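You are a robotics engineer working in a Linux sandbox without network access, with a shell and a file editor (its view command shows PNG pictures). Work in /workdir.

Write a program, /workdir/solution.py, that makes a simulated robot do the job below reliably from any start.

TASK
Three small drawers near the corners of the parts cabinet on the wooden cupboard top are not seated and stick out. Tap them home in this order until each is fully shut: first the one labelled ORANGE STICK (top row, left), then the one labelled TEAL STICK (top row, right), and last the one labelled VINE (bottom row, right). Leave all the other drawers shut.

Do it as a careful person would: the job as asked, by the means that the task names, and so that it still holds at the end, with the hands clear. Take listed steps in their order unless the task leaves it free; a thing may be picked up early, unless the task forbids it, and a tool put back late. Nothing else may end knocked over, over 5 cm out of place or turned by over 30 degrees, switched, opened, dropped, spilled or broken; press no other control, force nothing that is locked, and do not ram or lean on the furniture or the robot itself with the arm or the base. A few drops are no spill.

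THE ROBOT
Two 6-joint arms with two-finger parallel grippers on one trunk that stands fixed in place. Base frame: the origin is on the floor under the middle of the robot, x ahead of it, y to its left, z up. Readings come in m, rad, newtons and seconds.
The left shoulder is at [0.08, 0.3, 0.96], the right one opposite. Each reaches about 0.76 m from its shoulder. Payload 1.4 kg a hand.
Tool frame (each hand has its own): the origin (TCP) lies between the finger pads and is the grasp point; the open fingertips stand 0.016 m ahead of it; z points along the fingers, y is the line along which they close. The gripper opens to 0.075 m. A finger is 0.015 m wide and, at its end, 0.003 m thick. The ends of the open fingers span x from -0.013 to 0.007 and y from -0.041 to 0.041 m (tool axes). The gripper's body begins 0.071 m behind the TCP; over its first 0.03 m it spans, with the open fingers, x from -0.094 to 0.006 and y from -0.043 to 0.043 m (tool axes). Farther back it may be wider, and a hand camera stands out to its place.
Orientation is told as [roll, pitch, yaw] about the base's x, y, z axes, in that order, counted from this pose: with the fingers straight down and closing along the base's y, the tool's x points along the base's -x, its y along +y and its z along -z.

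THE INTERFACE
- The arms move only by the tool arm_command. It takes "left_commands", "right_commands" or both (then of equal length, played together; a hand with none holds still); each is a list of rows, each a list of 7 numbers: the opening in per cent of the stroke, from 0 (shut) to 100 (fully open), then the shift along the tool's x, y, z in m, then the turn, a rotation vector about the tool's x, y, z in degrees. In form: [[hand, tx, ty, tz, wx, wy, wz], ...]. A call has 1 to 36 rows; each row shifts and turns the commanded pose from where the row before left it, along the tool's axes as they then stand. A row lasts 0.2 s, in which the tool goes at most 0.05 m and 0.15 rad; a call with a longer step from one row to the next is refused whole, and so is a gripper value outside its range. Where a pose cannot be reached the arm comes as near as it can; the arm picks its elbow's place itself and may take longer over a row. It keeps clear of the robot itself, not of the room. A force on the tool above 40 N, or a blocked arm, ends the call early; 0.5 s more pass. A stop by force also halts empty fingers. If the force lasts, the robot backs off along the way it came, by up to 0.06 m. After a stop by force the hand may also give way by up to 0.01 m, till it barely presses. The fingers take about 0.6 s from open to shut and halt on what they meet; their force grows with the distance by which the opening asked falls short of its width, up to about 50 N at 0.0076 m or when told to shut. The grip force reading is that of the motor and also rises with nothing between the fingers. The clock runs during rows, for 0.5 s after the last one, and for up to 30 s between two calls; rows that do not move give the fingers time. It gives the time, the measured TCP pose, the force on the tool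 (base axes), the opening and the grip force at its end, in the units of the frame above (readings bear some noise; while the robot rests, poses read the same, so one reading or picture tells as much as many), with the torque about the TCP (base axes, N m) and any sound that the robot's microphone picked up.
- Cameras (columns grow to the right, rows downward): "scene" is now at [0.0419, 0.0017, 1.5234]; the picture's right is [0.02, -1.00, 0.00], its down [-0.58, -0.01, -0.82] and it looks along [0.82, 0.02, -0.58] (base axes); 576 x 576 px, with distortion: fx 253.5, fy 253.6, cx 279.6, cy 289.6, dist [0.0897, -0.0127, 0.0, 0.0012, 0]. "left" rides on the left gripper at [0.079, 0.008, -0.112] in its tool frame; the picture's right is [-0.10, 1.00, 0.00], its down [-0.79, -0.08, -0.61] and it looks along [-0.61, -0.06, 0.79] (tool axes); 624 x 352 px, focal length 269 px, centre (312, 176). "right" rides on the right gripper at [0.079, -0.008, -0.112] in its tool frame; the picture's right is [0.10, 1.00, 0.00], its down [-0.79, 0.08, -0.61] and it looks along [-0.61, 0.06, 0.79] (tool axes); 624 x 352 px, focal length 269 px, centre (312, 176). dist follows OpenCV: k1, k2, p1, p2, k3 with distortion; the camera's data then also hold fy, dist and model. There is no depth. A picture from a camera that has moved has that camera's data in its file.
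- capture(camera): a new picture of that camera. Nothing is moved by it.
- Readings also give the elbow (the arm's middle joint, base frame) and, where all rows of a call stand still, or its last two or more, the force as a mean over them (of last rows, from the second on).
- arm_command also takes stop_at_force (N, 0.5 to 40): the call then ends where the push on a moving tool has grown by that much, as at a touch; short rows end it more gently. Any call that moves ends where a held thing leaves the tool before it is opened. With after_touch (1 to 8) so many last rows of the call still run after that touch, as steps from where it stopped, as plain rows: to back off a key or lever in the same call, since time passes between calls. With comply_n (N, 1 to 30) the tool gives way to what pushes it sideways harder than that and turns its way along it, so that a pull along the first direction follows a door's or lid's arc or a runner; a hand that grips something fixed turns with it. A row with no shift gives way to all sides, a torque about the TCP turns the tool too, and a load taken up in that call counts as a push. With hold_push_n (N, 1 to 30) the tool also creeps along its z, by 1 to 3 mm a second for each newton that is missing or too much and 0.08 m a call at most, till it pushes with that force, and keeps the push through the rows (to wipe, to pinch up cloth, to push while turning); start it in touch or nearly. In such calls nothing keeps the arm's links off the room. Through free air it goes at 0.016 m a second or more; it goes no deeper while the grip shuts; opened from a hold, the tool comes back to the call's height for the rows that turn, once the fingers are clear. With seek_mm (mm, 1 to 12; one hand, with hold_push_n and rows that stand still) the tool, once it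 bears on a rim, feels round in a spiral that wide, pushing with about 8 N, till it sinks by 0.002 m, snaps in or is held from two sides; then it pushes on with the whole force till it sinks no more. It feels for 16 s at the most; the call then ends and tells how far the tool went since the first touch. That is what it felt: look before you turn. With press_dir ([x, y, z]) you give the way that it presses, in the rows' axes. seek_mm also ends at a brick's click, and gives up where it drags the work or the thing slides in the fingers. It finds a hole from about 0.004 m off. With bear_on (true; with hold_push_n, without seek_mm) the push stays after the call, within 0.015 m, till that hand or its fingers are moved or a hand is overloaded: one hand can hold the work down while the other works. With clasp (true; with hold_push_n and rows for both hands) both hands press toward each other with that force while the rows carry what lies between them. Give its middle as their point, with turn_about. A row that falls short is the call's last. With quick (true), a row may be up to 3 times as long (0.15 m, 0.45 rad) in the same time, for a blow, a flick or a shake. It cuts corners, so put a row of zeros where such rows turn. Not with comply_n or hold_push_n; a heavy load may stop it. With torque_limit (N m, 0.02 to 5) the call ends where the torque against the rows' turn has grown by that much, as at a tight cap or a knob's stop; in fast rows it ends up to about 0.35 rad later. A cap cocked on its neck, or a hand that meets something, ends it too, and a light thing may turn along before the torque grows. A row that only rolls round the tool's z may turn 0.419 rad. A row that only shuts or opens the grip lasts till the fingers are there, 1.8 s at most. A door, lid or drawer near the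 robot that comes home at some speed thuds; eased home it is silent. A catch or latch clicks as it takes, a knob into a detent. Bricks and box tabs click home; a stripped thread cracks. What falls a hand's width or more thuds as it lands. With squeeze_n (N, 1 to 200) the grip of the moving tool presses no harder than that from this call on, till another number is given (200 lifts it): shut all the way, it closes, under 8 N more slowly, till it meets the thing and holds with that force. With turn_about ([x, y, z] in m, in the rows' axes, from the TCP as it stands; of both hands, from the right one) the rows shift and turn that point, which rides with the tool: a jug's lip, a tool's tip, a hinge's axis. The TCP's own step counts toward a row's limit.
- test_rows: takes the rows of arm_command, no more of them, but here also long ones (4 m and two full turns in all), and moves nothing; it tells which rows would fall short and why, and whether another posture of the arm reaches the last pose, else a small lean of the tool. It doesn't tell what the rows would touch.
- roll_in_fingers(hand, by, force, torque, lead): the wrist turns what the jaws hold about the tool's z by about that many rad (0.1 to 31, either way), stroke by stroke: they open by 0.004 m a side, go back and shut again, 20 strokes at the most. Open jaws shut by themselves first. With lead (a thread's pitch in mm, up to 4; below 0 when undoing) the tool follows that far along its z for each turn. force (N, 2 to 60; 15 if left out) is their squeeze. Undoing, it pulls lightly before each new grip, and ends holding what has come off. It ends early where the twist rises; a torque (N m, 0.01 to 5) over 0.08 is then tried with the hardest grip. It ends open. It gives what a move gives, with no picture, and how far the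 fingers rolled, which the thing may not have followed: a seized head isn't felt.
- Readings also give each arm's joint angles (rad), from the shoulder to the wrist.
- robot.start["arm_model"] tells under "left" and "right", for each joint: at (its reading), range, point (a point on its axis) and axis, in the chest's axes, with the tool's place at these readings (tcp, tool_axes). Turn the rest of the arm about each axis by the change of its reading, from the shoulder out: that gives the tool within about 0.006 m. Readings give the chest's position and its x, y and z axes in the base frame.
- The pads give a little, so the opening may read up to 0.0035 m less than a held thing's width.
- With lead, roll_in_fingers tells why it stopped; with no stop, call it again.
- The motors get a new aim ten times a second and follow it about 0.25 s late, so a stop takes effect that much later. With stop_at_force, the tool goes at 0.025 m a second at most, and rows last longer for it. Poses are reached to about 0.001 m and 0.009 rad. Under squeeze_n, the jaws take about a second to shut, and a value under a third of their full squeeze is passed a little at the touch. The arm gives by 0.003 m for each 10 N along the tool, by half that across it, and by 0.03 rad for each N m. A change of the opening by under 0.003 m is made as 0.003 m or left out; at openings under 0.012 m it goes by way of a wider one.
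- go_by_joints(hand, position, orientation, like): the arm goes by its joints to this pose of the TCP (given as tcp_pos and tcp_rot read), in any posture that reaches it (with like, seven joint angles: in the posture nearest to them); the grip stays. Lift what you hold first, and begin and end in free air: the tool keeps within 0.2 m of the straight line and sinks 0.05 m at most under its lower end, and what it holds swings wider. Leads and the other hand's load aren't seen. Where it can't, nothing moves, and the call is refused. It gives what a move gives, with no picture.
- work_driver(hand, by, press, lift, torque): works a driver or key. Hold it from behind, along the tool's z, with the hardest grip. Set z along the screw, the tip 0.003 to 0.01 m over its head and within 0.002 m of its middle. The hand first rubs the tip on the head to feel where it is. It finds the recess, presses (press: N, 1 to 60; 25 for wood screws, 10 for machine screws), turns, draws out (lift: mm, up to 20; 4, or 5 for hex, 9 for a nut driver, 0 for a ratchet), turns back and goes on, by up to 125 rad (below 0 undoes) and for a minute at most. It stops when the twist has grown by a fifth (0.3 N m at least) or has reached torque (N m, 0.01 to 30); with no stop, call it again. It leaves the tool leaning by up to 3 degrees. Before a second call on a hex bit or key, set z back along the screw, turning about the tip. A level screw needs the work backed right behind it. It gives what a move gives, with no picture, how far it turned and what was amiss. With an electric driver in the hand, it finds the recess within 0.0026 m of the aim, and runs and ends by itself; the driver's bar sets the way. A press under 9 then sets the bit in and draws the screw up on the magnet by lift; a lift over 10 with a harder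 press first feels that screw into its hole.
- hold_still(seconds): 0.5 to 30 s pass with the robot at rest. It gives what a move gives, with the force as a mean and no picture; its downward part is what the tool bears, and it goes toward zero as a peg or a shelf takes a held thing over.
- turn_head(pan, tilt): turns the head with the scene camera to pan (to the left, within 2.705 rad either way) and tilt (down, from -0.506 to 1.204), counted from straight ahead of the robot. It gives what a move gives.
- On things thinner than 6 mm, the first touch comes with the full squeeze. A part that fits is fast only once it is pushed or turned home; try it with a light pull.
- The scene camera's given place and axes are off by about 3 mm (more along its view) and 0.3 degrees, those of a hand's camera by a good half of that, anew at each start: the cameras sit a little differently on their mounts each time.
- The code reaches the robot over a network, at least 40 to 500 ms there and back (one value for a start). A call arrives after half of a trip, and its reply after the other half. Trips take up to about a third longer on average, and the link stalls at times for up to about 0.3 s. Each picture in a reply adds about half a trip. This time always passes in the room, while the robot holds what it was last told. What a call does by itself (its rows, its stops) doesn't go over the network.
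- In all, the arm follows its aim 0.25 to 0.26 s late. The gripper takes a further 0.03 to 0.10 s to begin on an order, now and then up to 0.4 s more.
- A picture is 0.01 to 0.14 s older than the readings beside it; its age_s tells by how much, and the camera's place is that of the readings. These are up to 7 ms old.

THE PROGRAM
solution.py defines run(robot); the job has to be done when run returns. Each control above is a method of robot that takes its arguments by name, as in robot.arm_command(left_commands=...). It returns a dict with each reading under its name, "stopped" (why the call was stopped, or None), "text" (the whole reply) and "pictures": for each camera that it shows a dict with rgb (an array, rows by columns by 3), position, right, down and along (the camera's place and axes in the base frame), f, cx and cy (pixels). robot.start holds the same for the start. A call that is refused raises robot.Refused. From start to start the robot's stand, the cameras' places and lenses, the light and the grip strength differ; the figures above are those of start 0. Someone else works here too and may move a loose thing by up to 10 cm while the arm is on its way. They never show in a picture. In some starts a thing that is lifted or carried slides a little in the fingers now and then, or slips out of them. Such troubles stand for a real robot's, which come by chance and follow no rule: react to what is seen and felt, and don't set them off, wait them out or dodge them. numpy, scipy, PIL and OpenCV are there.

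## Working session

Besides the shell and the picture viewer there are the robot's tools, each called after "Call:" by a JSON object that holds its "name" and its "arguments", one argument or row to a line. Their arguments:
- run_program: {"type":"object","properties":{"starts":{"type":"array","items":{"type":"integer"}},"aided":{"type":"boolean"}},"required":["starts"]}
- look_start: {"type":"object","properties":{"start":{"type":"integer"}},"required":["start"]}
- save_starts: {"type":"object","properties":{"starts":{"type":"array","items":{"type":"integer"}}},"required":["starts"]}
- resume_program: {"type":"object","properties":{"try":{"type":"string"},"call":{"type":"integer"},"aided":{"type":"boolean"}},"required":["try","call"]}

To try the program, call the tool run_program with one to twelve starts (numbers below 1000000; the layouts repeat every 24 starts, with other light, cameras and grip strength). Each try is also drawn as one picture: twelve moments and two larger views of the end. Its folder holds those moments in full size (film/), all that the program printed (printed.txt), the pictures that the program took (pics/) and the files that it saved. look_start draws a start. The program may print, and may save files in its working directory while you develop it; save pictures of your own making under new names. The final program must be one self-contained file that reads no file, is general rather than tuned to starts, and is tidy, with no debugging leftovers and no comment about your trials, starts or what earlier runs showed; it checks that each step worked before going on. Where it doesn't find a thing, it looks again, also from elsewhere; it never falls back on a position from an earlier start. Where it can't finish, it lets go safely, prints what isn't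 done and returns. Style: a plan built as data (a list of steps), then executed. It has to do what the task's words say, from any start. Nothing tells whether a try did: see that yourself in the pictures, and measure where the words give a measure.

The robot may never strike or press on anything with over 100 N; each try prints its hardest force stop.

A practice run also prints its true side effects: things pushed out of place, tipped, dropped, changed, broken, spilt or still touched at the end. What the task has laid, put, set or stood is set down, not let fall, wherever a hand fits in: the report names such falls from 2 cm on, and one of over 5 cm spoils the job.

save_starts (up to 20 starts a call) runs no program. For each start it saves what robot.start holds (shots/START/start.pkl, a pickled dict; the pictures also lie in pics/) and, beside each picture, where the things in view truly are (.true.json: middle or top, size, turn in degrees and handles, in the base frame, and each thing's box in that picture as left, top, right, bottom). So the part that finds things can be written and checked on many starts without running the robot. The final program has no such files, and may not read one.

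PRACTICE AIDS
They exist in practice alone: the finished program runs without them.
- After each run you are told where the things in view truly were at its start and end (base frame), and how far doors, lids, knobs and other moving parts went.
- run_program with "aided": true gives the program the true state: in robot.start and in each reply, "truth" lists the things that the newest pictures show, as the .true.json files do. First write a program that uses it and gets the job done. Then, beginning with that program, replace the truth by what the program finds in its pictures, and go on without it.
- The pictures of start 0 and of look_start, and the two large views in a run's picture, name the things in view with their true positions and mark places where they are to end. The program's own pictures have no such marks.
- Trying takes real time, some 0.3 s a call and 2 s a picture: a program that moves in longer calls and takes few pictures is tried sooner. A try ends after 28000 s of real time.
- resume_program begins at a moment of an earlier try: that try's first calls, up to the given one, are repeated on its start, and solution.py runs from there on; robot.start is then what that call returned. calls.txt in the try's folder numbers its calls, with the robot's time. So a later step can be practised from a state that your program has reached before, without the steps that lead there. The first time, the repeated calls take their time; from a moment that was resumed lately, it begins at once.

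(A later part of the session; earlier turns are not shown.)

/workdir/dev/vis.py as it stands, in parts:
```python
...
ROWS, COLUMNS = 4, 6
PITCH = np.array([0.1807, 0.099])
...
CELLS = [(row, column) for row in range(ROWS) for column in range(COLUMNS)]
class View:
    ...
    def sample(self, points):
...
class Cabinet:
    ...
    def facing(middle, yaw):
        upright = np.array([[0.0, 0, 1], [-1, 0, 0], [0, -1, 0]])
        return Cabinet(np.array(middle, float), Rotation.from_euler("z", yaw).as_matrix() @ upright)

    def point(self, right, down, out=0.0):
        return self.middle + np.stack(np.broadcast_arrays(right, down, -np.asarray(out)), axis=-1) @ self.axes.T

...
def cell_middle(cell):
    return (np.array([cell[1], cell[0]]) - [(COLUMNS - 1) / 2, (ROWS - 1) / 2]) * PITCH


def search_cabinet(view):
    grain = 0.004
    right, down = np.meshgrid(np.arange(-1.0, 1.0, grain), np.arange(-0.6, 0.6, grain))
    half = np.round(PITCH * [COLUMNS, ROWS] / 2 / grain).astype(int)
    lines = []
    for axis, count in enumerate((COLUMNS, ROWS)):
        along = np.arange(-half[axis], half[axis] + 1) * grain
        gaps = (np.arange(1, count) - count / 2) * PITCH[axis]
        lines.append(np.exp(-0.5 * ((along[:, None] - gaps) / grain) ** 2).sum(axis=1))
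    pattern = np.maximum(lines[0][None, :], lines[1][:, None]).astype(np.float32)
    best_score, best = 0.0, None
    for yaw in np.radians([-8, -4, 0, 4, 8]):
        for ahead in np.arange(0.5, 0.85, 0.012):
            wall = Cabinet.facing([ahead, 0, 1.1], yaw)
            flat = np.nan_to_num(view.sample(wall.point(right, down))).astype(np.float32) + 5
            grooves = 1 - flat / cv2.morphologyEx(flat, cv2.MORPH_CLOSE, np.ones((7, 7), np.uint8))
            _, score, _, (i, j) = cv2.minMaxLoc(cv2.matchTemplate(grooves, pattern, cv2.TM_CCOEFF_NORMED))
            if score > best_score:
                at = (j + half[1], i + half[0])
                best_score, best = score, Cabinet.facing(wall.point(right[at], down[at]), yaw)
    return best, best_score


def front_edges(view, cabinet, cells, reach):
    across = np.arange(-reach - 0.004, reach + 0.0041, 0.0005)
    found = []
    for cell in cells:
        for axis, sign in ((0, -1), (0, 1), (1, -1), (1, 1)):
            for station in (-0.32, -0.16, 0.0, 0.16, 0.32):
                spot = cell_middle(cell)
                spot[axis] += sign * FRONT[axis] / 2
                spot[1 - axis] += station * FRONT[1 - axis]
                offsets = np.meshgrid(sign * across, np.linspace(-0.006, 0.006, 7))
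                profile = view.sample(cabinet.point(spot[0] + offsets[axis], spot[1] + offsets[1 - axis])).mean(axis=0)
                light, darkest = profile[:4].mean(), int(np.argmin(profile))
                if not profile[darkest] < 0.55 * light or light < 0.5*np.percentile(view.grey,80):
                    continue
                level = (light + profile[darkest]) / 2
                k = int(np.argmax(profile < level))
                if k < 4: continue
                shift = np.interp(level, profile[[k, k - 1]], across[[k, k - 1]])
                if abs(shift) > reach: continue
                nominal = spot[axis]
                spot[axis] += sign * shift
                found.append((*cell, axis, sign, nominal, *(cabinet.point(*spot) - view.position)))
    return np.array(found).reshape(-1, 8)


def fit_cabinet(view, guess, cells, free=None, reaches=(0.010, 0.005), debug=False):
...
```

```bash
cd /workdir; cut -c1-330 runs/005_start18/printed.txt | sed -n '15,56p'
```

```text
left t 35.5 [0.6446 0.2392 1.2595] err [-4.2 -1.8  3.2] [-0.     0.     0.005] [-8.6, 1.7, -4.8] [-0.03, -0.15, -0.03]  []
left t 37.3 [0.6332 0.2398 1.2616] err [ 4.4 -1.2 -2.7] [-0.     0.002  0.002] [5.8, -1.6, 4.5] [-0.01, 0.01, -0.03]  []
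left t 40.8 [0.4592 0.2935 1.177 ] err [ 2.7 -2.5 -0.6] [-0.     0.005  0.004] [2.3, -1.8, 3.2] [-0.03, 0.04, 0.09]  []
   cap 4 left [0.0195]
left t 43.5 [0.5839 0.2409 1.2563] err [ 0.1 -0.1 -0. ] [ 0.004 -0.006 -0.002] [-6.6, 3.6, -6.5] [0.01, -0.09, -0.08]  []
left t 46.8 [0.6369 0.2389 1.2589] err [-1.9 -2.1  2.6] [-0.001 -0.009  0.004] [-4.1, -0.3, -2.3] [0.0, -0.02, 0.1]  []
left t 51.9 [0.6634 0.239  1.2613] err [-7.4 -2.   5. ] [-0.     0.003  0.009] [-10.7, 0.7, -5.9] [0.0, -0.14, 0.03]  ['heard: thud']
left t 52.8 [0.6633 0.239  1.2613] err [-7.5 -2.   5. ] [-0.     0.003  0.009] [-10.1, 0.7, -5.7] [0.0, -0.07, -0.02]  []
left t 54.5 [0.6544 0.2398 1.2603] err [ 3.6 -1.2 -4. ] [-0.     0.005  0.005] [5.1, -1.2, 4.3] [-0.02, -0.02, 0.06]  []
left t 58.3 [0.4588 0.2942 1.1773] err [ 2.3 -1.8 -0.3] [-0.002  0.003  0.004] [1.8, -1.5, 2.4] [-0.03, 0.05, 0.05]  []
   cap 5 left [-0.0]
left t 63.5 [0.3059 0.3    0.8913] err [3.3 0.1 2.8] [ 0.005 -0.009 -0.003] [0.5, 0.0, 2.5] [0.02, 0.05, 0.06]  []
teal stick drawer
right t 68.8 [ 0.4569 -0.3553  1.1769] err [ 0.4  0.7 -0.7] [ 0.002  0.008 -0.007] [1.1, 0.7, 2.0] [0.03, 0.1, -0.03]  []
   cap 6 right [0.06]
right t 71.4 [ 0.5304 -0.3013  1.2561] err [-0.4 -0.3 -0.2] [-0.004 -0.004  0.003] [-5.2, -1.2, -6.2] [-0.03, -0.13, 0.03]  []
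right t 76.1 [ 0.6239 -0.2981  1.2578] err [-6.9  2.9  1.5] [-0.004  0.012 -0.004] [-10.7, 0.0, -5.8] [-0.04, -0.12, 0.03]  []
right t 77.8 [ 0.614  -0.2993  1.2603] err [ 3.2  1.7 -4. ] [-0.004  0.012 -0.002] [6.4, 1.9, 4.9] [-0.02, 0.05, -0.06]  []
right t 81.1 [ 0.4599 -0.3548  1.1774] err [ 3.4  1.2 -0.2] [ 0.005  0.007 -0.002] [2.9, 1.0, 1.3] [0.03, 0.09, -0.04]  []
   cap 7 right [0.0372]
right t 83.8 [ 0.5655 -0.3022  1.2572] err [-0.3 -1.2  0.9] [-0.005 -0.004  0.003] [-7.5, -1.6, -7.0] [0.01, -0.12, 0.12]  []
right t 87.6 [ 0.6366 -0.2991  1.2602] err [-7.2  1.9  3.9] [-0.005  0.009 -0.002] [-10.8, 0.0, -4.9] [-0.04, -0.14, 0.06]  []
right t 89.4 [ 0.6285 -0.2993  1.2586] err [ 4.7  1.7 -5.7] [-0.005  0.014  0.   ] [-0.3, 0.1, -1.7] [-0.02, -0.04, 0.02]  []
right t 93.0 [ 0.4596 -0.3551  1.1781] err [3.1 0.9 0.5] [ 0.005  0.005 -0.004] [2.5, 0.3, 1.9] [0.02, 0.05, -0.02]  []
   cap 8 right [0.0246]
right t 95.6 [ 0.5787 -0.302   1.2572] err [-0.1 -1.   0.9] [-0.005 -0.005  0.003] [-5.5, -1.0, -5.5] [-0.04, -0.09, 0.08]  []
right t 99.1 [ 0.6433 -0.2989  1.2596] err [-5.5  2.1  3.3] [-0.005  0.01   0.   ] [-15.1, -0.1, -7.5] [-0.04, -0.09, 0.06]  []
right t 100.8 [ 0.6331 -0.2998  1.2591] err [ 4.3  1.2 -5.2] [-0.007  0.013  0.   ] [6.8, 1.3, 5.0] [-0.03, 0.11, 0.01]  []
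right t 104.3 [ 0.4594 -0.355   1.1776] err [ 2.9  1.  -0. ] [ 0.005  0.006 -0.004] [1.8, 1.1, 2.2] [0.04, 0.07, -0.07]  []
   cap 9 right [0.0177]
right t 107.0 [ 0.5833 -0.302   1.2586] err [-0.5 -1.   2.3] [-0.005 -0.006  0.003] [-5.7, -2.6, -4.6] [-0.02, -0.01, 0.05]  []
right t 109.9 [ 0.6376 -0.2987  1.2593] err [-1.2  2.3  3. ] [-0.005 -0.007  0.   ] [-5.2, -0.9, -4.2] [-0.02, -0.04, -0.01]  []
right t 115.1 [ 0.6602 -0.2985  1.2599] err [0.  2.5 3.6] [-0.009  0.019 -0.007] [0.3, 0.8, -0.2] [0.0, 0.03, -0.01] stopped in row 22 (right hand) ['heard: thud']
right t 117.4 [ 0.6612 -0.2989  1.2608] err [-9.6  2.1  4.5] [-0.013  0.048 -0.008] [-13.4, -0.3, -5.1] [-0.09, -0.15, 0.05]  []
right t 119.2 [ 0.6562 -0.2988  1.2598] err [ 5.4  2.2 -4.5] [-0.01   0.033 -0.006] [9.5, 1.6, 7.7] [0.02, 0.08, -0.03]  []
right t 122.9 [ 0.4583 -0.3527  1.1837] err [1.8 3.3 6.1] [-0.002  0.022 -0.007] [3.7, 1.9, 2.9] [0.06, 0.05, -0.05]  []
   cap 10 right [-0.0]
vine drawer
right t 124.7 [ 0.456  -0.3531  1.1323] err [-0.5  2.9 13.5] [-0.    -0.001 -0.009] [1.2, 0.6, 1.5] [0.06, -0.04, 0.0]  []
   cap 11 right [0.06]
right t 127.8 [ 0.5301 -0.3002  0.9721] err [-1.6  0.8 10.1] [-0.007  0.013 -0.004] [-0.6, -0.7, 2.5] [-0.05, 0.1, 0.04]  []
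right t 132.5 [ 0.6244 -0.2992  0.9692] err [-7.3  1.8  7.2] [-0.004  0.012 -0.014] [-8.6, 0.6, 1.5] [0.05, -0.1, 0.03]  []
```

```bash
cd /workdir; cat > dev/t3.py <<'E'
import sys,pickle,glob; sys.path.insert(0,'dev')
from vis import *
np.set_printoptions(precision=4,suppress=True,linewidth=200)
cell={'orange stick drawer':(0,1),'teal stick drawer':(0,4),'vine drawer':(3,4)}
for st in (2,3,4,7,15,18):
    s=pickle.load(open(f'shots/{st}/start.pkl','rb')); v=View(s['pictures']['scene'])
    c0=fit_cabinet(v,search_cabinet(v)[0],CELLS)
    print('start',st)
    for f in sorted(glob.glob(f'runs/005_start{st}/cap*t.pkl')):
        p,tr,name,tcp=pickle.load(open(f,'rb')); v=View(p); k=cell[name]
        now=[t['now'] for t in tr if t['name']==name][0]
        near=[c for c in CELLS if abs(c[1]-k[1])<=2 and abs(c[0]-k[0])<=2]
        r=fit_cabinet(v,c0,[c for c in near if c!=k],reaches=(.02,.008,.004),debug=True)
        if r is None: print(f,'none'); continue
        c=r[0]
        c2,x,e,res=fit_cabinet(v,c,near,free=k,reaches=(.006,),debug=True)
        own=(e[:,0]==k[0])&(e[:,1]==k[1])
        print(f[-15:-4],'now %5.1f est %5.1f'%(now*1000,x[8]*1000),'own',[int(((e[:,2]==a)&(e[:,3]==b)&own&(abs(res)<.001)).sum()) for a,b in ((0,-1),(0,1),(1,-1),(1,1))],'n',len(e),(abs(res)<.001).sum(),'med',np.median(abs(res)).round(5),c.point(*cell_middle(k)),(c.point(*cell_middle(k))-c0.point(*cell_middle(k))),np.degrees(Rotation.from_matrix(c.axes@c0.axes.T).as_rotvec()).round(1))
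E
python dev/t3.py; python - <<E
import pickle,glob,cv2,numpy as np
d='runs/005_start18/'
ims=[np.rot90(pickle.load(open(glob.glob(d+f'cap{n:02d}_*.pkl')[0],'rb'))[0]['rgb'][:,:,::-1],k) for n,k in [(1,1),(5,1),(6,-1),(11,-1),(15,-1)]]
cv2.imwrite('pics/h.png',np.hstack(ims))
E
```

```text
start 2
/cap01_left now  60.0 est  -0.4 own [1, 1, 0, 2] n 59 54 med 0.00022 [0.6576 0.1902 1.2248] [-0.0041  0.004  -0.0032] [-1.5 -2.9 -0.5]
/cap02_left now  19.7 est  -0.5 own [1, 1, 0, 2] n 64 58 med 0.00022 [0.6563 0.1908 1.2249] [-0.0054  0.0046 -0.0031] [-1.7 -3.2 -0.2]
/cap03_left now   6.2 est   0.2 own [4, 5, 0, 1] n 58 58 med 0.00013 [0.6586 0.1874 1.1711] [-0.0031  0.0012 -0.0568] [-1.7 -3.2 -0.4]Traceback (most recent call last):
  File "/workdir/dev/t3.py", line 16, in <module>
    c2,x,e,res=fit_cabinet(v,c,near,free=k,reaches=(.006,),debug=True)
    ^^^^^^^^^^
TypeError: cannot unpack non-iterable NoneType object
```

View /workdir/pics/h.png

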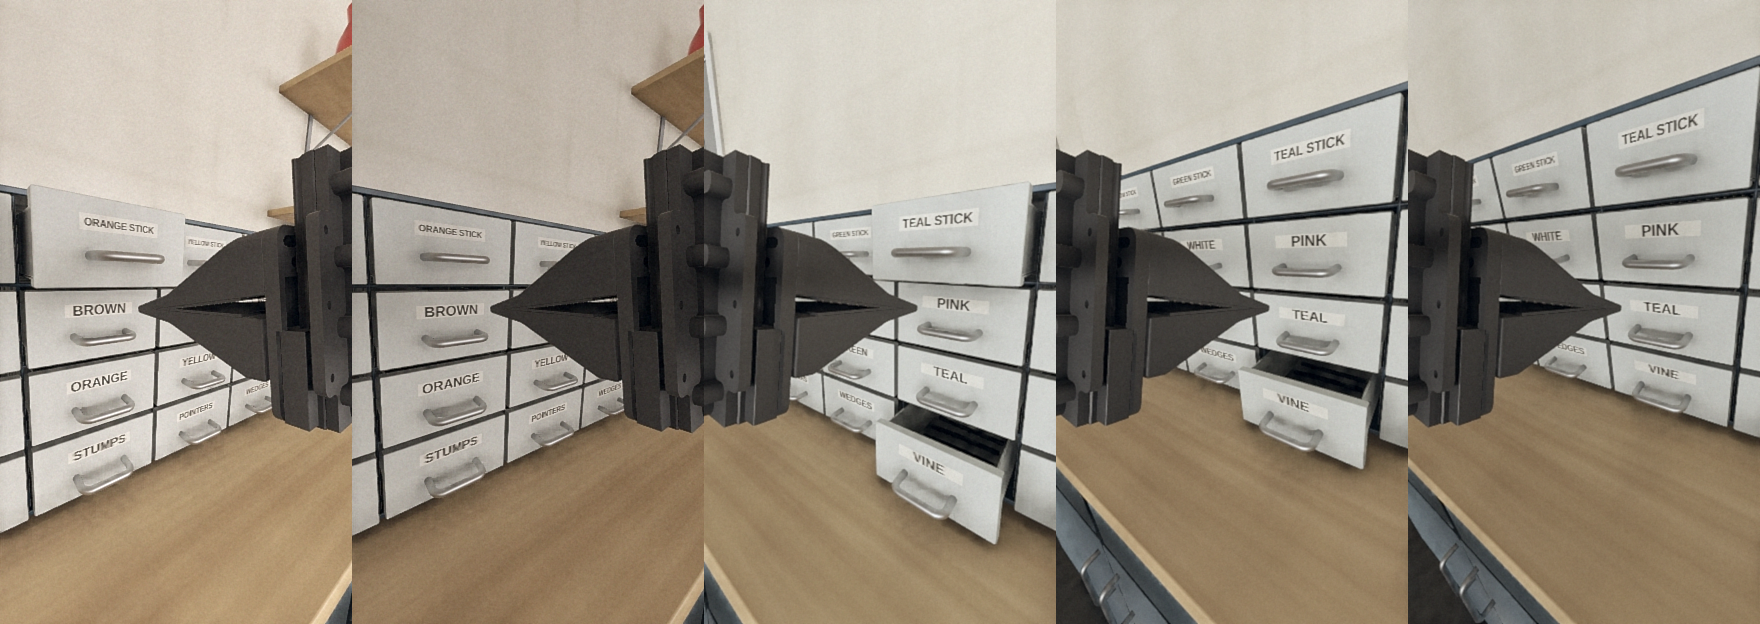

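```bash
cd /workdir; python - <<'E'
s=open('dev/vis.py').read()
a=s.index('def search_cabinet'); b=s.index('def front_edges')
s=s[:a]+'''def match_grid(view, walls, slack, grain):
    half = np.round(PITCH * [COLUMNS, ROWS] / 2 / grain).astype(int)
    lines = []
    for axis, count in enumerate((COLUMNS, ROWS)):
        along = np.arange(-half[axis], half[axis] + 1) * grain
        gaps = (np.arange(1, count) - count / 2) * PITCH[axis]
        lines.append(np.exp(-0.5 * ((along[:, None] - gaps) / 0.004) ** 2).sum(axis=1))
    pattern = np.maximum(lines[0][None, :], lines[1][:, None]).astype(np.float32)
    span = half + round(slack / grain)
    right, down = np.meshgrid(*(np.arange(-n, n + 1) * grain for n in span))
    brush = np.ones((2 * round(0.012 / grain) + 1,) * 2, np.uint8)
    best_score, best = 0.0, None
    for wall in walls:
        flat = np.nan_to_num(view.sample(wall.point(right, down))).astype(np.float32)
        filled = cv2.morphologyEx(flat, cv2.MORPH_CLOSE, brush)
        grooves = (filled - flat) / (filled + 30)
        _, score, _, (i, j) = cv2.minMaxLoc(cv2.matchTemplate(grooves, pattern, cv2.TM_CCOEFF_NORMED))
        if score > best_score:
            at = (j + half[1], i + half[0])
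            best_score, best = score, Cabinet(wall.point(right[at], down[at]), wall.axes)
    return best, best_score


def search_cabinet(view):
    walls = [Cabinet.facing([ahead, 0, 1.1], yaw) for yaw in np.radians([-8, -4, 0, 4, 8]) for ahead in np.arange(0.5, 0.85, 0.012)]
    return match_grid(view, walls, 0.35, 0.004)


def search_near(view, guess):
    walls = [Cabinet(guess.point(0, 0, out), guess.axes) for out in np.arange(-0.036, 0.037, 0.004)]
    return match_grid(view, walls, 0.04, 0.002)


'''+s[b:]
open('dev/vis.py','w').write(s)
s=open('dev/t3.py').read()
s=s.replace("r=fit_cabinet(v,c0,[c for c in near if c!=k],reaches=(.02,.008,.004),debug=True)","g,sc=search_near(v,c0); r=fit_cabinet(v,g,[c for c in near if c!=k],reaches=(.006,.006,.004),debug=True)").replace("'own',","round(sc,2),'own',").replace("abs(c[0]-k[0])<=2","abs(c[0]-k[0])<=3")
open('dev/t3.py','w').write(s)
E
python dev/t3.py
```

```text
start 2
/cap01_left now  60.0 est  30.2 0.28 own [3, 0, 0, 1] n 131 122 med 0.00019 [0.6554 0.1916 1.2548] [-0.0063  0.0053  0.0269] [-1.7 -3.3 -0.3]
/cap02_left now  19.7 est  19.5 0.29 own [3, 0, 5, 5] n 138 133 med 0.00014 [0.6554 0.1916 1.2548] [-0.0063  0.0054  0.0268] [-1.7 -3.2 -0.3]
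/cap03_left now   6.2 est   6.1 0.28 own [3, 5, 5, 5] n 148 143 med 0.00013 [0.6548 0.1898 1.255 ] [-0.0069  0.0036  0.027 ] [-1.7 -3.2 -0.4]
/cap04_left now   0.9 est   0.8 0.3 own [3, 5, 5, 5] n 147 143 med 0.00013 [0.655  0.1899 1.2548] [-0.0067  0.0037  0.0268] [-1.7 -3.2 -0.4]
/cap05_left now  -0.0 est  -0.2 0.3 own [5, 5, 5, 5] n 151 147 med 0.00013 [0.6552 0.1884 1.2551] [-0.0065  0.0022  0.0271] [-1.8 -3.2 -0.5]
cap06_right now  60.0 est  57.2 0.27 own [0, 0, 0, 5] n 109 102 med 0.00019 [ 0.6504 -0.3565  1.2615] [-0.0094 -0.0006  0.0332] [ 1.7 -4.1  0.8]
cap07_right now  18.2 est  16.8 0.25 own [0, 0, 5, 5] n 116 108 med 0.0002 [ 0.6495 -0.357   1.2619] [-0.0103 -0.0012  0.0335] [ 1.7 -4.2  0.7]
cap08_right now   2.1 est   1.8 0.26 own [5, 0, 5, 5] n 126 118 med 0.00018 [ 0.6498 -0.3568  1.2621] [-0.01   -0.0009  0.0337] [ 1.8 -4.1  0.7]
cap09_right now  -0.0 est  -0.3 0.25 own [5, 0, 5, 5] n 125 116 med 0.00021 [ 0.6497 -0.3567  1.2621] [-0.0102 -0.0008  0.0337] [ 1.8 -4.1  0.7]
cap10_right now  -0.0 est  -0.3 0.25 own [5, 0, 5, 5] n 122 115 med 0.00014 [ 0.6531 -0.3575  1.2624] [-0.0068 -0.0017  0.034 ] [ 2.  -4.2  0.4]
cap11_right now  60.0 est  39.1 0.27 own [0, 1, 0, 0] n 119 117 med 0.00019 [ 0.6697 -0.3522  0.9651] [0.013  0.0039 0.0337] [ 2.  -4.1 -0.2]
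cap12_right now  48.6 est  -3.5 0.28 own [1, 0, 0, 0] n 127 119 med 0.00017 [ 0.6698 -0.3519  0.9656] [0.0131 0.0042 0.0342] [ 2.1 -4.2 -0.1]
cap13_right now  33.9 est  24.3 0.29 own [0, 4, 0, 0] n 130 127 med 0.00017 [ 0.6697 -0.3521  0.9656] [0.013  0.004  0.0342] [ 2.1 -4.2 -0.1]
cap14_right now  31.1 est  19.2 0.3 own [0, 5, 0, 0] n 128 126 med 0.00017 [ 0.6696 -0.3521  0.9657] [0.0129 0.004  0.0344] [ 2.1 -4.2 -0.1]
cap15_right now  10.3 est   0.6 0.31 own [0, 5, 4, 0] n 134 130 med 0.00015 [ 0.6695 -0.3518  0.9659] [0.0129 0.0043 0.0345] [ 2.1 -4.2 -0.1]
start 3
/cap01_left now  60.0 est  54.9 0.38 own [0, 0, 0, 5] n 132 126 med 0.00015 [0.6628 0.2941 1.2391] [-0.0018  0.004   0.0032] [-0.1 -0.6  0.1]
/cap02_left now  22.4 est  21.2 0.38 own [0, 0, 1, 5] n 132 127 med 0.00013 [0.6629 0.2942 1.2392] [-0.0017  0.0041  0.0033] [-0.1 -0.6  0.1]
/cap03_left now   6.7 est   5.8 0.39 own [3, 5, 5, 5] n 152 146 med 0.00013 [0.6629 0.2941 1.2393] [-0.0017  0.0039  0.0034] [-0.1 -0.6  0.1]
/cap04_left now   2.4 est   2.4 0.38 own [2, 5, 5, 5] n 150 143 med 0.00012 [0.6627 0.2941 1.239 ] [-0.0019  0.0039  0.0031] [-0.1 -0.6  0.1]
/cap05_left now  -0.0 est  -0.2 0.4 own [0, 5, 5, 5] n 147 142 med 9e-05 [0.6631 0.2943 1.2391] [-0.0015  0.0042  0.0032] [-0.1 -0.6  0.2]
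cap06_right now  60.0 est  29.3 0.26 own [0, 4, 0, 4] n 117 107 med 0.00022 [ 0.6642 -0.2541  1.2398] [-0.0012 -0.0022  0.0023] [-2.  -0.8 -1.2]
cap07_right now  24.7 est  21.3 0.26 own [0, 1, 0, 5] n 110 102 med 0.00013 [ 0.6644 -0.2543  1.2402] [-0.001  -0.0023  0.0026] [-2.  -0.8 -1.2]
cap08_right now  12.3 est  11.2 0.26 own [0, 3, 5, 5] n 119 110 med 0.00013 [ 0.6644 -0.2541  1.2399] [-0.001  -0.0022  0.0023] [-2.  -0.8 -1.2]
cap09_right now   4.5 est   4.4 0.26 own [5, 3, 5, 5] n 127 119 med 0.00014 [ 0.6643 -0.2541  1.2399] [-0.0011 -0.0021  0.0023] [-2.  -0.8 -1.2]
cap10_right now  -0.0 est  -0.2 0.28 own [5, 2, 5, 5] n 128 121 med 0.00012 [ 0.6647 -0.2542  1.2403] [-0.0007 -0.0023  0.0027] [-2.1 -0.8 -1.1]
cap11_right now  60.0 est  26.1 0.27 own [0, 2, 0, 0] n 122 115 med 0.00016 [ 0.6686 -0.2625  0.9428] [ 0.0027 -0.0096  0.0022] [-2.2 -0.7 -0.6]
cap12_right now  39.5 est  33.7 0.28 own [0, 2, 0, 0] n 118 114 med 0.00016 [ 0.6691 -0.2618  0.9436] [ 0.0031 -0.009   0.003 ] [-2.3 -0.8 -0.6]
cap13_right now  27.0 est  19.5 0.3 own [0, 5, 0, 0] n 122 117 med 0.00012 [ 0.6691 -0.2621  0.9434] [ 0.0031 -0.0093  0.0029] [-2.3 -0.8 -0.6]
cap14_right now  21.0 est   8.6 0.3 own [0, 3, 0, 0] n 125 119 med 0.00014 [ 0.669  -0.2621  0.9435] [ 0.003  -0.0093  0.0029] [-2.3 -0.8 -0.6]
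cap15_right now   1.7 est   1.5 0.27 own [5, 5, 5, 3] n 145 138 med 0.00014 [ 0.669  -0.262   0.9436] [ 0.0031 -0.0092  0.003 ] [-2.3 -0.8 -0.6]
start 4
/cap01_left now  60.0 est  31.6 0.3 own [4, 0, 0, 5] n 140 133 med 0.00015 [0.6496 0.2336 1.263 ] [-0.0114 -0.0026  0.0291] [ 1.  -3.4 -1.3]
/cap02_left now  21.2 est  19.0 0.31 own [4, 0, 0, 5] n 142 135 med 0.00011 [0.6499 0.2333 1.2628] [-0.0111 -0.0029  0.0289] [ 1.  -3.3 -1.3]
/cap03_left now   8.2 est   7.5 0.31 own [4, 4, 5, 5] n 153 149 med 0.00011 [0.65   0.2334 1.2631] [-0.0109 -0.0028  0.0292] [ 1.  -3.4 -1.3]
/cap04_left now   1.6 est   1.4 0.3 own [5, 5, 5, 5] n 156 152 med 0.00012 [0.6499 0.2333 1.2629] [-0.0111 -0.0029  0.029 ] [ 1.  -3.3 -1.3]
/cap05_left now  -0.0 est  -0.2 0.31 own [5, 5, 5, 5] n 158 152 med 0.0001 [0.6512 0.2333 1.2628] [-0.0097 -0.0029  0.0289] [ 0.9 -3.3 -1.3]
cap06_right now  60.0 est  56.2 0.28 own [0, 0, 0, 5] n 115 106 med 0.00017 [ 0.6602 -0.3131  1.2344] [ 0.0003 -0.0072  0.0005] [ 1.1 -0.2 -1.5]
cap07_right now  25.6 est  26.1 0.29 own [0, 0, 0, 5] n 115 109 med 0.00015 [ 0.6602 -0.3132  1.2344] [ 0.0002 -0.0073  0.0004] [ 1.  -0.2 -1.5]
cap08_right now  12.9 est  11.1 0.31 own [0, 0, 5, 5] n 119 112 med 0.00013 [ 0.6602 -0.3129  1.2343] [ 0.0002 -0.007   0.0003] [ 1.1 -0.2 -1.5]
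cap09_right now   8.4 est   6.7 0.31 own [0, 0, 5, 5] n 119 113 med 0.00013 [ 0.6602 -0.3129  1.2347] [ 0.0002 -0.0071  0.0007] [ 1.1 -0.2 -1.5]
cap10_right now  -0.0 est  -0.1 0.32 own [5, 0, 5, 5] n 126 121 med 0.00011 [ 0.6603 -0.313   1.2351] [ 0.0003 -0.0071  0.0011] [ 0.9 -0.2 -1.6]
cap11_right now  60.0 est  32.6 0.34 own [0, 2, 0, 0] n 124 118 med 0.00015 [ 0.6611 -0.3113  0.9387] [ 0.001  -0.0054  0.0017] [ 0.6 -0.  -1.7]
cap12_right now  40.7 est  32.9 0.33 own [0, 3, 0, 0] n 128 124 med 0.00016 [ 0.6612 -0.3111  0.9392] [ 0.0011 -0.0051  0.0022] [ 0.6 -0.1 -1.7]
cap13_right now  30.1 est  22.3 0.31 own [0, 4, 0, 0] n 128 123 med 0.00017 [ 0.6614 -0.3114  0.939 ] [ 0.0012 -0.0055  0.002 ] [ 0.5 -0.1 -1.7]
cap14_right now  23.7 est  12.5 0.32 own [0, 3, 0, 0] n 123 119 med 0.00015 [ 0.6615 -0.3111  0.9391] [ 0.0013 -0.0052  0.0021] [ 0.6 -0.2 -1.7]
cap15_right now   3.8 est   3.2 0.34 own [5, 5, 5, 3] n 146 140 med 0.00016 [ 0.6614 -0.3113  0.939 ] [ 0.0012 -0.0053  0.0021] [ 0.5 -0.1 -1.7]
start 7
runs/005_start7/cap01_left.pkl none
/cap02_left now  36.5 est  35.3 0.1 own [0, 0, 5, 5] n 150 143 med 0.00012 [0.68   0.253  1.2042] [ 0.01    0.0099 -0.0234] [-5.2  3.4  1. ]
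/cap03_left now  20.5 est  18.9 0.11 own [0, 0, 5, 5] n 149 140 med 0.00013 [0.6801 0.2531 1.2041] [ 0.0102  0.0099 -0.0235] [-5.3  3.4  1. ]
/cap04_left now  15.0 est  13.5 0.11 own [0, 0, 5, 5] n 147 140 med 0.00016 [0.6803 0.2534 1.2043] [ 0.0103  0.0102 -0.0233] [-5.3  3.4  1. ]
/cap05_left now  -0.0 est  -0.2 0.11 own [0, 5, 5, 5] n 158 151 med 0.00012 [0.6803 0.2536 1.2041] [ 0.0104  0.0104 -0.0235] [-5.2  3.4  1. ]
cap06_right now  60.0 est  50.2 0.19 own [0, 0, 0, 4] n 114 101 med 0.00017 [ 0.6713 -0.3102  1.2213] [ 0.0001 -0.0113 -0.006 ] [ 2.2  1.3 -1.3]
cap07_right now  30.6 est  27.6 0.22 own [0, 1, 0, 5] n 118 112 med 0.00016 [ 0.6711 -0.31    1.2212] [-0.0001 -0.0111 -0.0061] [ 2.2  1.3 -1.3]
cap08_right now  17.2 est  15.1 0.22 own [0, 1, 5, 5] n 123 117 med 0.00018 [ 0.671  -0.3101  1.2212] [-0.0002 -0.0112 -0.0061] [ 2.2  1.3 -1.3]
cap09_right now  13.6 est  11.6 0.22 own [0, 1, 5, 5] n 124 117 med 0.00015 [ 0.671  -0.3101  1.2213] [-0.0002 -0.0112 -0.006 ] [ 2.2  1.3 -1.3]
cap10_right now  -0.0 est   0.3 0.22 own [5, 0, 5, 5] n 131 125 med 0.00015 [ 0.6698 -0.3102  1.2214] [-0.0013 -0.0113 -0.0059] [ 2.1  1.3 -1.5]
cap11_right now  60.0 est  32.1 0.24 own [0, 2, 0, 0] n 133 125 med 0.00015 [ 0.6635 -0.3027  0.9241] [-0.0076 -0.0039 -0.0062] [ 1.9  1.4 -1.8]
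cap12_right now  44.1 est  35.8 0.27 own [0, 3, 0, 0] n 131 127 med 0.00014 [ 0.6637 -0.3034  0.925 ] [-0.0074 -0.0047 -0.0053] [ 1.8  1.3 -1.9]
cap13_right now  30.9 est  24.0 0.23 own [0, 5, 0, 0] n 134 130 med 0.00013 [ 0.6638 -0.3038  0.9248] [-0.0073 -0.005  -0.0055] [ 1.8  1.3 -1.9]
cap14_right now  26.8 est  20.5 0.24 own [0, 5, 0, 0] n 134 131 med 0.00014 [ 0.6634 -0.3038  0.9249] [-0.0077 -0.0051 -0.0054] [ 1.8  1.3 -1.9]
cap15_right now   5.1 est   4.2 0.25 own [5, 5, 5, 3] n 151 148 med 0.00015 [ 0.6636 -0.3038  0.9249] [-0.0075 -0.0051 -0.0054] [ 1.8  1.4 -1.8]
start 15
/cap01_left now  60.0 est  31.9 0.36 own [4, 0, 0, 5] n 133 130 med 0.00018 [0.6526 0.1857 1.2593] [-0.0147 -0.0052  0.0228] [-0.4 -2.8 -1.3]
/cap02_left now  20.6 est  17.8 0.36 own [4, 0, 0, 5] n 135 131 med 0.00014 [0.6523 0.1859 1.2595] [-0.015 -0.005  0.023] [-0.4 -2.8 -1.3]
/cap03_left now   7.1 est   6.3 0.37 own [5, 5, 5, 5] n 150 145 med 0.00013 [0.6524 0.1856 1.2591] [-0.0149 -0.0053  0.0226] [-0.3 -2.8 -1.2]
/cap04_left now   2.6 est   2.5 0.36 own [5, 5, 5, 5] n 154 149 med 0.00013 [0.6519 0.1849 1.2593] [-0.0154 -0.006   0.0228] [-0.3 -2.8 -1.3]
/cap05_left now  -0.0 est  -0.2 0.37 own [5, 5, 5, 5] n 152 148 med 0.00013 [0.6521 0.1833 1.2592] [-0.0152 -0.0076  0.0228] [-0.4 -2.8 -1.5]
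cap06_right now  60.0 est  39.6 0.27 own [0, 4, 0, 3] n 124 111 med 0.00031 [ 0.6741 -0.3495  1.2202] [ 0.0076  0.0017 -0.0149] [1.  1.7 0.3]
cap07_right now  30.5 est  29.1 0.29 own [0, 5, 0, 5] n 126 117 med 0.00016 [ 0.6742 -0.3498  1.2206] [ 0.0077  0.0014 -0.0146] [1.  1.6 0.3]
cap08_right now  16.7 est  15.7 0.29 own [0, 5, 5, 5] n 131 122 med 0.00017 [ 0.674  -0.3498  1.2207] [ 0.0075  0.0014 -0.0145] [1.  1.7 0.3]
cap09_right now  11.1 est   9.9 0.29 own [0, 5, 5, 5] n 130 121 med 0.00017 [ 0.674  -0.3495  1.2208] [ 0.0075  0.0017 -0.0144] [1.  1.6 0.3]
cap10_right now  -0.0 est   0.0 0.29 own [5, 5, 5, 5] n 139 131 med 0.00012 [ 0.6729 -0.3493  1.2211] [ 0.0064  0.0019 -0.0141] [1.  1.6 0.2]
cap11_right now  60.0 est  28.7 0.3 own [0, 4, 0, 0] n 140 129 med 0.00016 [ 0.6649 -0.3437  0.9235] [-0.0013  0.0068 -0.0146] [1.  1.7 0.1]
cap12_right now  45.3 est  32.1 0.33 own [0, 2, 0, 0] n 134 132 med 0.00014 [ 0.6648 -0.3454  0.9245] [-0.0014  0.0051 -0.0136] [ 1.   1.7 -0.1]
cap13_right now  32.4 est  24.8 0.31 own [0, 5, 0, 0] n 139 134 med 0.00016 [ 0.6651 -0.3456  0.9243] [-0.0011  0.0049 -0.0139] [ 1.   1.6 -0.1]
cap14_right now  26.8 est  23.0 0.32 own [0, 4, 0, 0] n 139 133 med 0.00015 [ 0.6649 -0.3453  0.9244] [-0.0012  0.0051 -0.0138] [ 1.   1.7 -0. ]
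cap15_right now   6.8 est   5.6 0.34 own [3, 3, 5, 3] n 153 146 med 0.00016 [ 0.665  -0.3455  0.9243] [-0.0011  0.005  -0.0139] [ 1.   1.7 -0. ]
start 18
/cap01_left now  60.0 est  37.7 0.26 own [5, 0, 0, 0] n 137 129 med 0.00019 [0.681  0.2362 1.2056] [ 0.0132  0.001  -0.0296] [ 1.7  3.4 -0.8]
/cap02_left now  38.0 est  35.8 0.27 own [5, 0, 0, 5] n 141 137 med 0.00013 [0.6815 0.2366 1.2054] [ 0.0137  0.0014 -0.0298] [ 1.7  3.4 -0.8]
/cap03_left now  25.5 est  25.1 0.28 own [5, 0, 5, 5] n 149 143 med 0.00012 [0.6816 0.2365 1.2056] [ 0.0138  0.0013 -0.0296] [ 1.7  3.4 -0.8]
/cap04_left now  19.5 est  18.9 0.27 own [5, 0, 5, 5] n 143 140 med 0.00015 [0.6813 0.2364 1.2058] [ 0.0136  0.0012 -0.0293] [ 1.7  3.4 -0.8]
/cap05_left now  -0.0 est  -0.1 0.28 own [5, 5, 5, 5] n 155 152 med 0.00013 [0.6811 0.2365 1.2059] [ 0.0133  0.0013 -0.0293] [ 1.8  3.4 -0.8]
cap06_right now  60.0 est  40.0 0.23 own [0, 4, 0, 4] n 119 107 med 0.0003 [ 0.6813 -0.2978  1.2106] [ 0.0164  0.0091 -0.0246] [1.3 2.7 1. ]
cap07_right now  37.2 est  34.4 0.25 own [0, 5, 0, 5] n 123 112 med 0.00018 [ 0.6812 -0.298   1.2109] [ 0.0163  0.0089 -0.0243] [1.3 2.7 1. ]
cap08_right now  24.6 est  23.7 0.25 own [0, 5, 5, 5] n 126 116 med 0.00014 [ 0.6813 -0.2978  1.2108] [ 0.0164  0.009  -0.0243] [1.3 2.7 1. ]
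cap09_right now  17.7 est  16.3 0.25 own [0, 5, 5, 5] n 127 117 med 0.00014 [ 0.6814 -0.298   1.2109] [ 0.0165  0.0089 -0.0243] [1.3 2.7 1. ]
cap10_right now  -0.0 est   0.0 0.24 own [5, 5, 5, 5] n 136 126 med 0.00013 [ 0.6806 -0.2978  1.2109] [ 0.0157  0.009  -0.0243] [1.2 2.7 0.8]
cap11_right now  60.0 est  30.3 0.26 own [0, 3, 0, 0] n 128 121 med 0.00014 [ 0.6677 -0.2935  0.9136] [ 0.0025  0.0134 -0.0246] [1.4 2.8 0.6]
cap12_right now  33.4 est  26.9 0.26 own [0, 4, 0, 0] n 129 124 med 0.00018 [ 0.6681 -0.294   0.9143] [ 0.0029  0.0129 -0.0239] [1.4 2.7 0.6]
cap13_right now  20.6 est   8.2 0.27 own [0, 3, 5, 0] n 135 128 med 0.00015 [ 0.6681 -0.2939  0.9143] [ 0.0029  0.013  -0.0238] [1.4 2.7 0.6]
cap14_right now  15.4 est   3.3 0.28 own [0, 3, 5, 0] n 133 127 med 0.00015 [ 0.6679 -0.2938  0.9144] [ 0.0027  0.0131 -0.0238] [1.4 2.7 0.6]
cap15_right now  -0.0 est   0.1 0.27 own [5, 5, 5, 3] n 143 136 med 0.00013 [ 0.6676 -0.2944  0.9144] [ 0.0024  0.0125 -0.0237] [1.3 2.7 0.5]
```

```bash
cd /workdir; cat > dev/t4.py <<'E'
import sys,pickle,glob; sys.path.insert(0,'dev')
from vis import *
cell={'orange stick drawer':(0,1),'teal stick drawer':(0,4),'vine drawer':(3,4)}
rows=[];data=[]
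for st in (2,3,4,7,15,18):
    s=pickle.load(open(f'shots/{st}/start.pkl','rb')); v=View(s['pictures']['scene'])
    c0=fit_cabinet(v,search_cabinet(v)[0],CELLS); row=[]
    for n in (1,6,11):
        f=glob.glob(f'runs/005_start{st}/cap{n:02d}*t.pkl')[0]
        f2=glob.glob(f'runs/005_start{st}/cap{n+1:02d}*t.pkl')[0]
        p,tr,name,tcp=pickle.load(open(f,'rb')); v=View(p); k=cell[name]
        near=[c for c in CELLS if abs(c[1]-k[1])<=2 and c!=k]
        g,sc=search_near(v,c0); c=fit_cabinet(v,g,near,reaches=(.006,.006,.004))
        if c is None:
            v2=View(pickle.load(open(f2,'rb'))[0]); c=fit_cabinet(v,fit_cabinet(v2,search_near(v2,c0)[0],near,reaches=(.006,.006,.004)),near,reaches=(.006,.004))
        data.append((p,name,k,c.middle,c.axes,c0.middle,c0.axes))
        r,d=np.meshgrid(np.arange(-.1,.1,.0004),np.arange(-.052,.052,.0004)); m=cell_middle(k)
        row.append(np.nan_to_num(v.sample(c.point(m[0]+r,m[1]+d,.06))))
    rows.append(np.hstack(row))
cv2.imwrite('pics/h.png',np.vstack(rows)); pickle.dump(data,open('dev/labels.pkl','wb'))
E
python dev/t4.py; python -c "
import PIL; from PIL import ImageFont, features; print(PIL.__version__, features.check('freetype2'), ImageFont.load_default(30))"
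```

```text
12.3.0 True <PIL.ImageFont.FreeTypeFont object at 0x7f725d9f1940>[ WARN:0@40.924] global loadsave.cpp:1063 imwrite_ Unsupported depth image for selected encoder is fallbacked to CV_8U.
```

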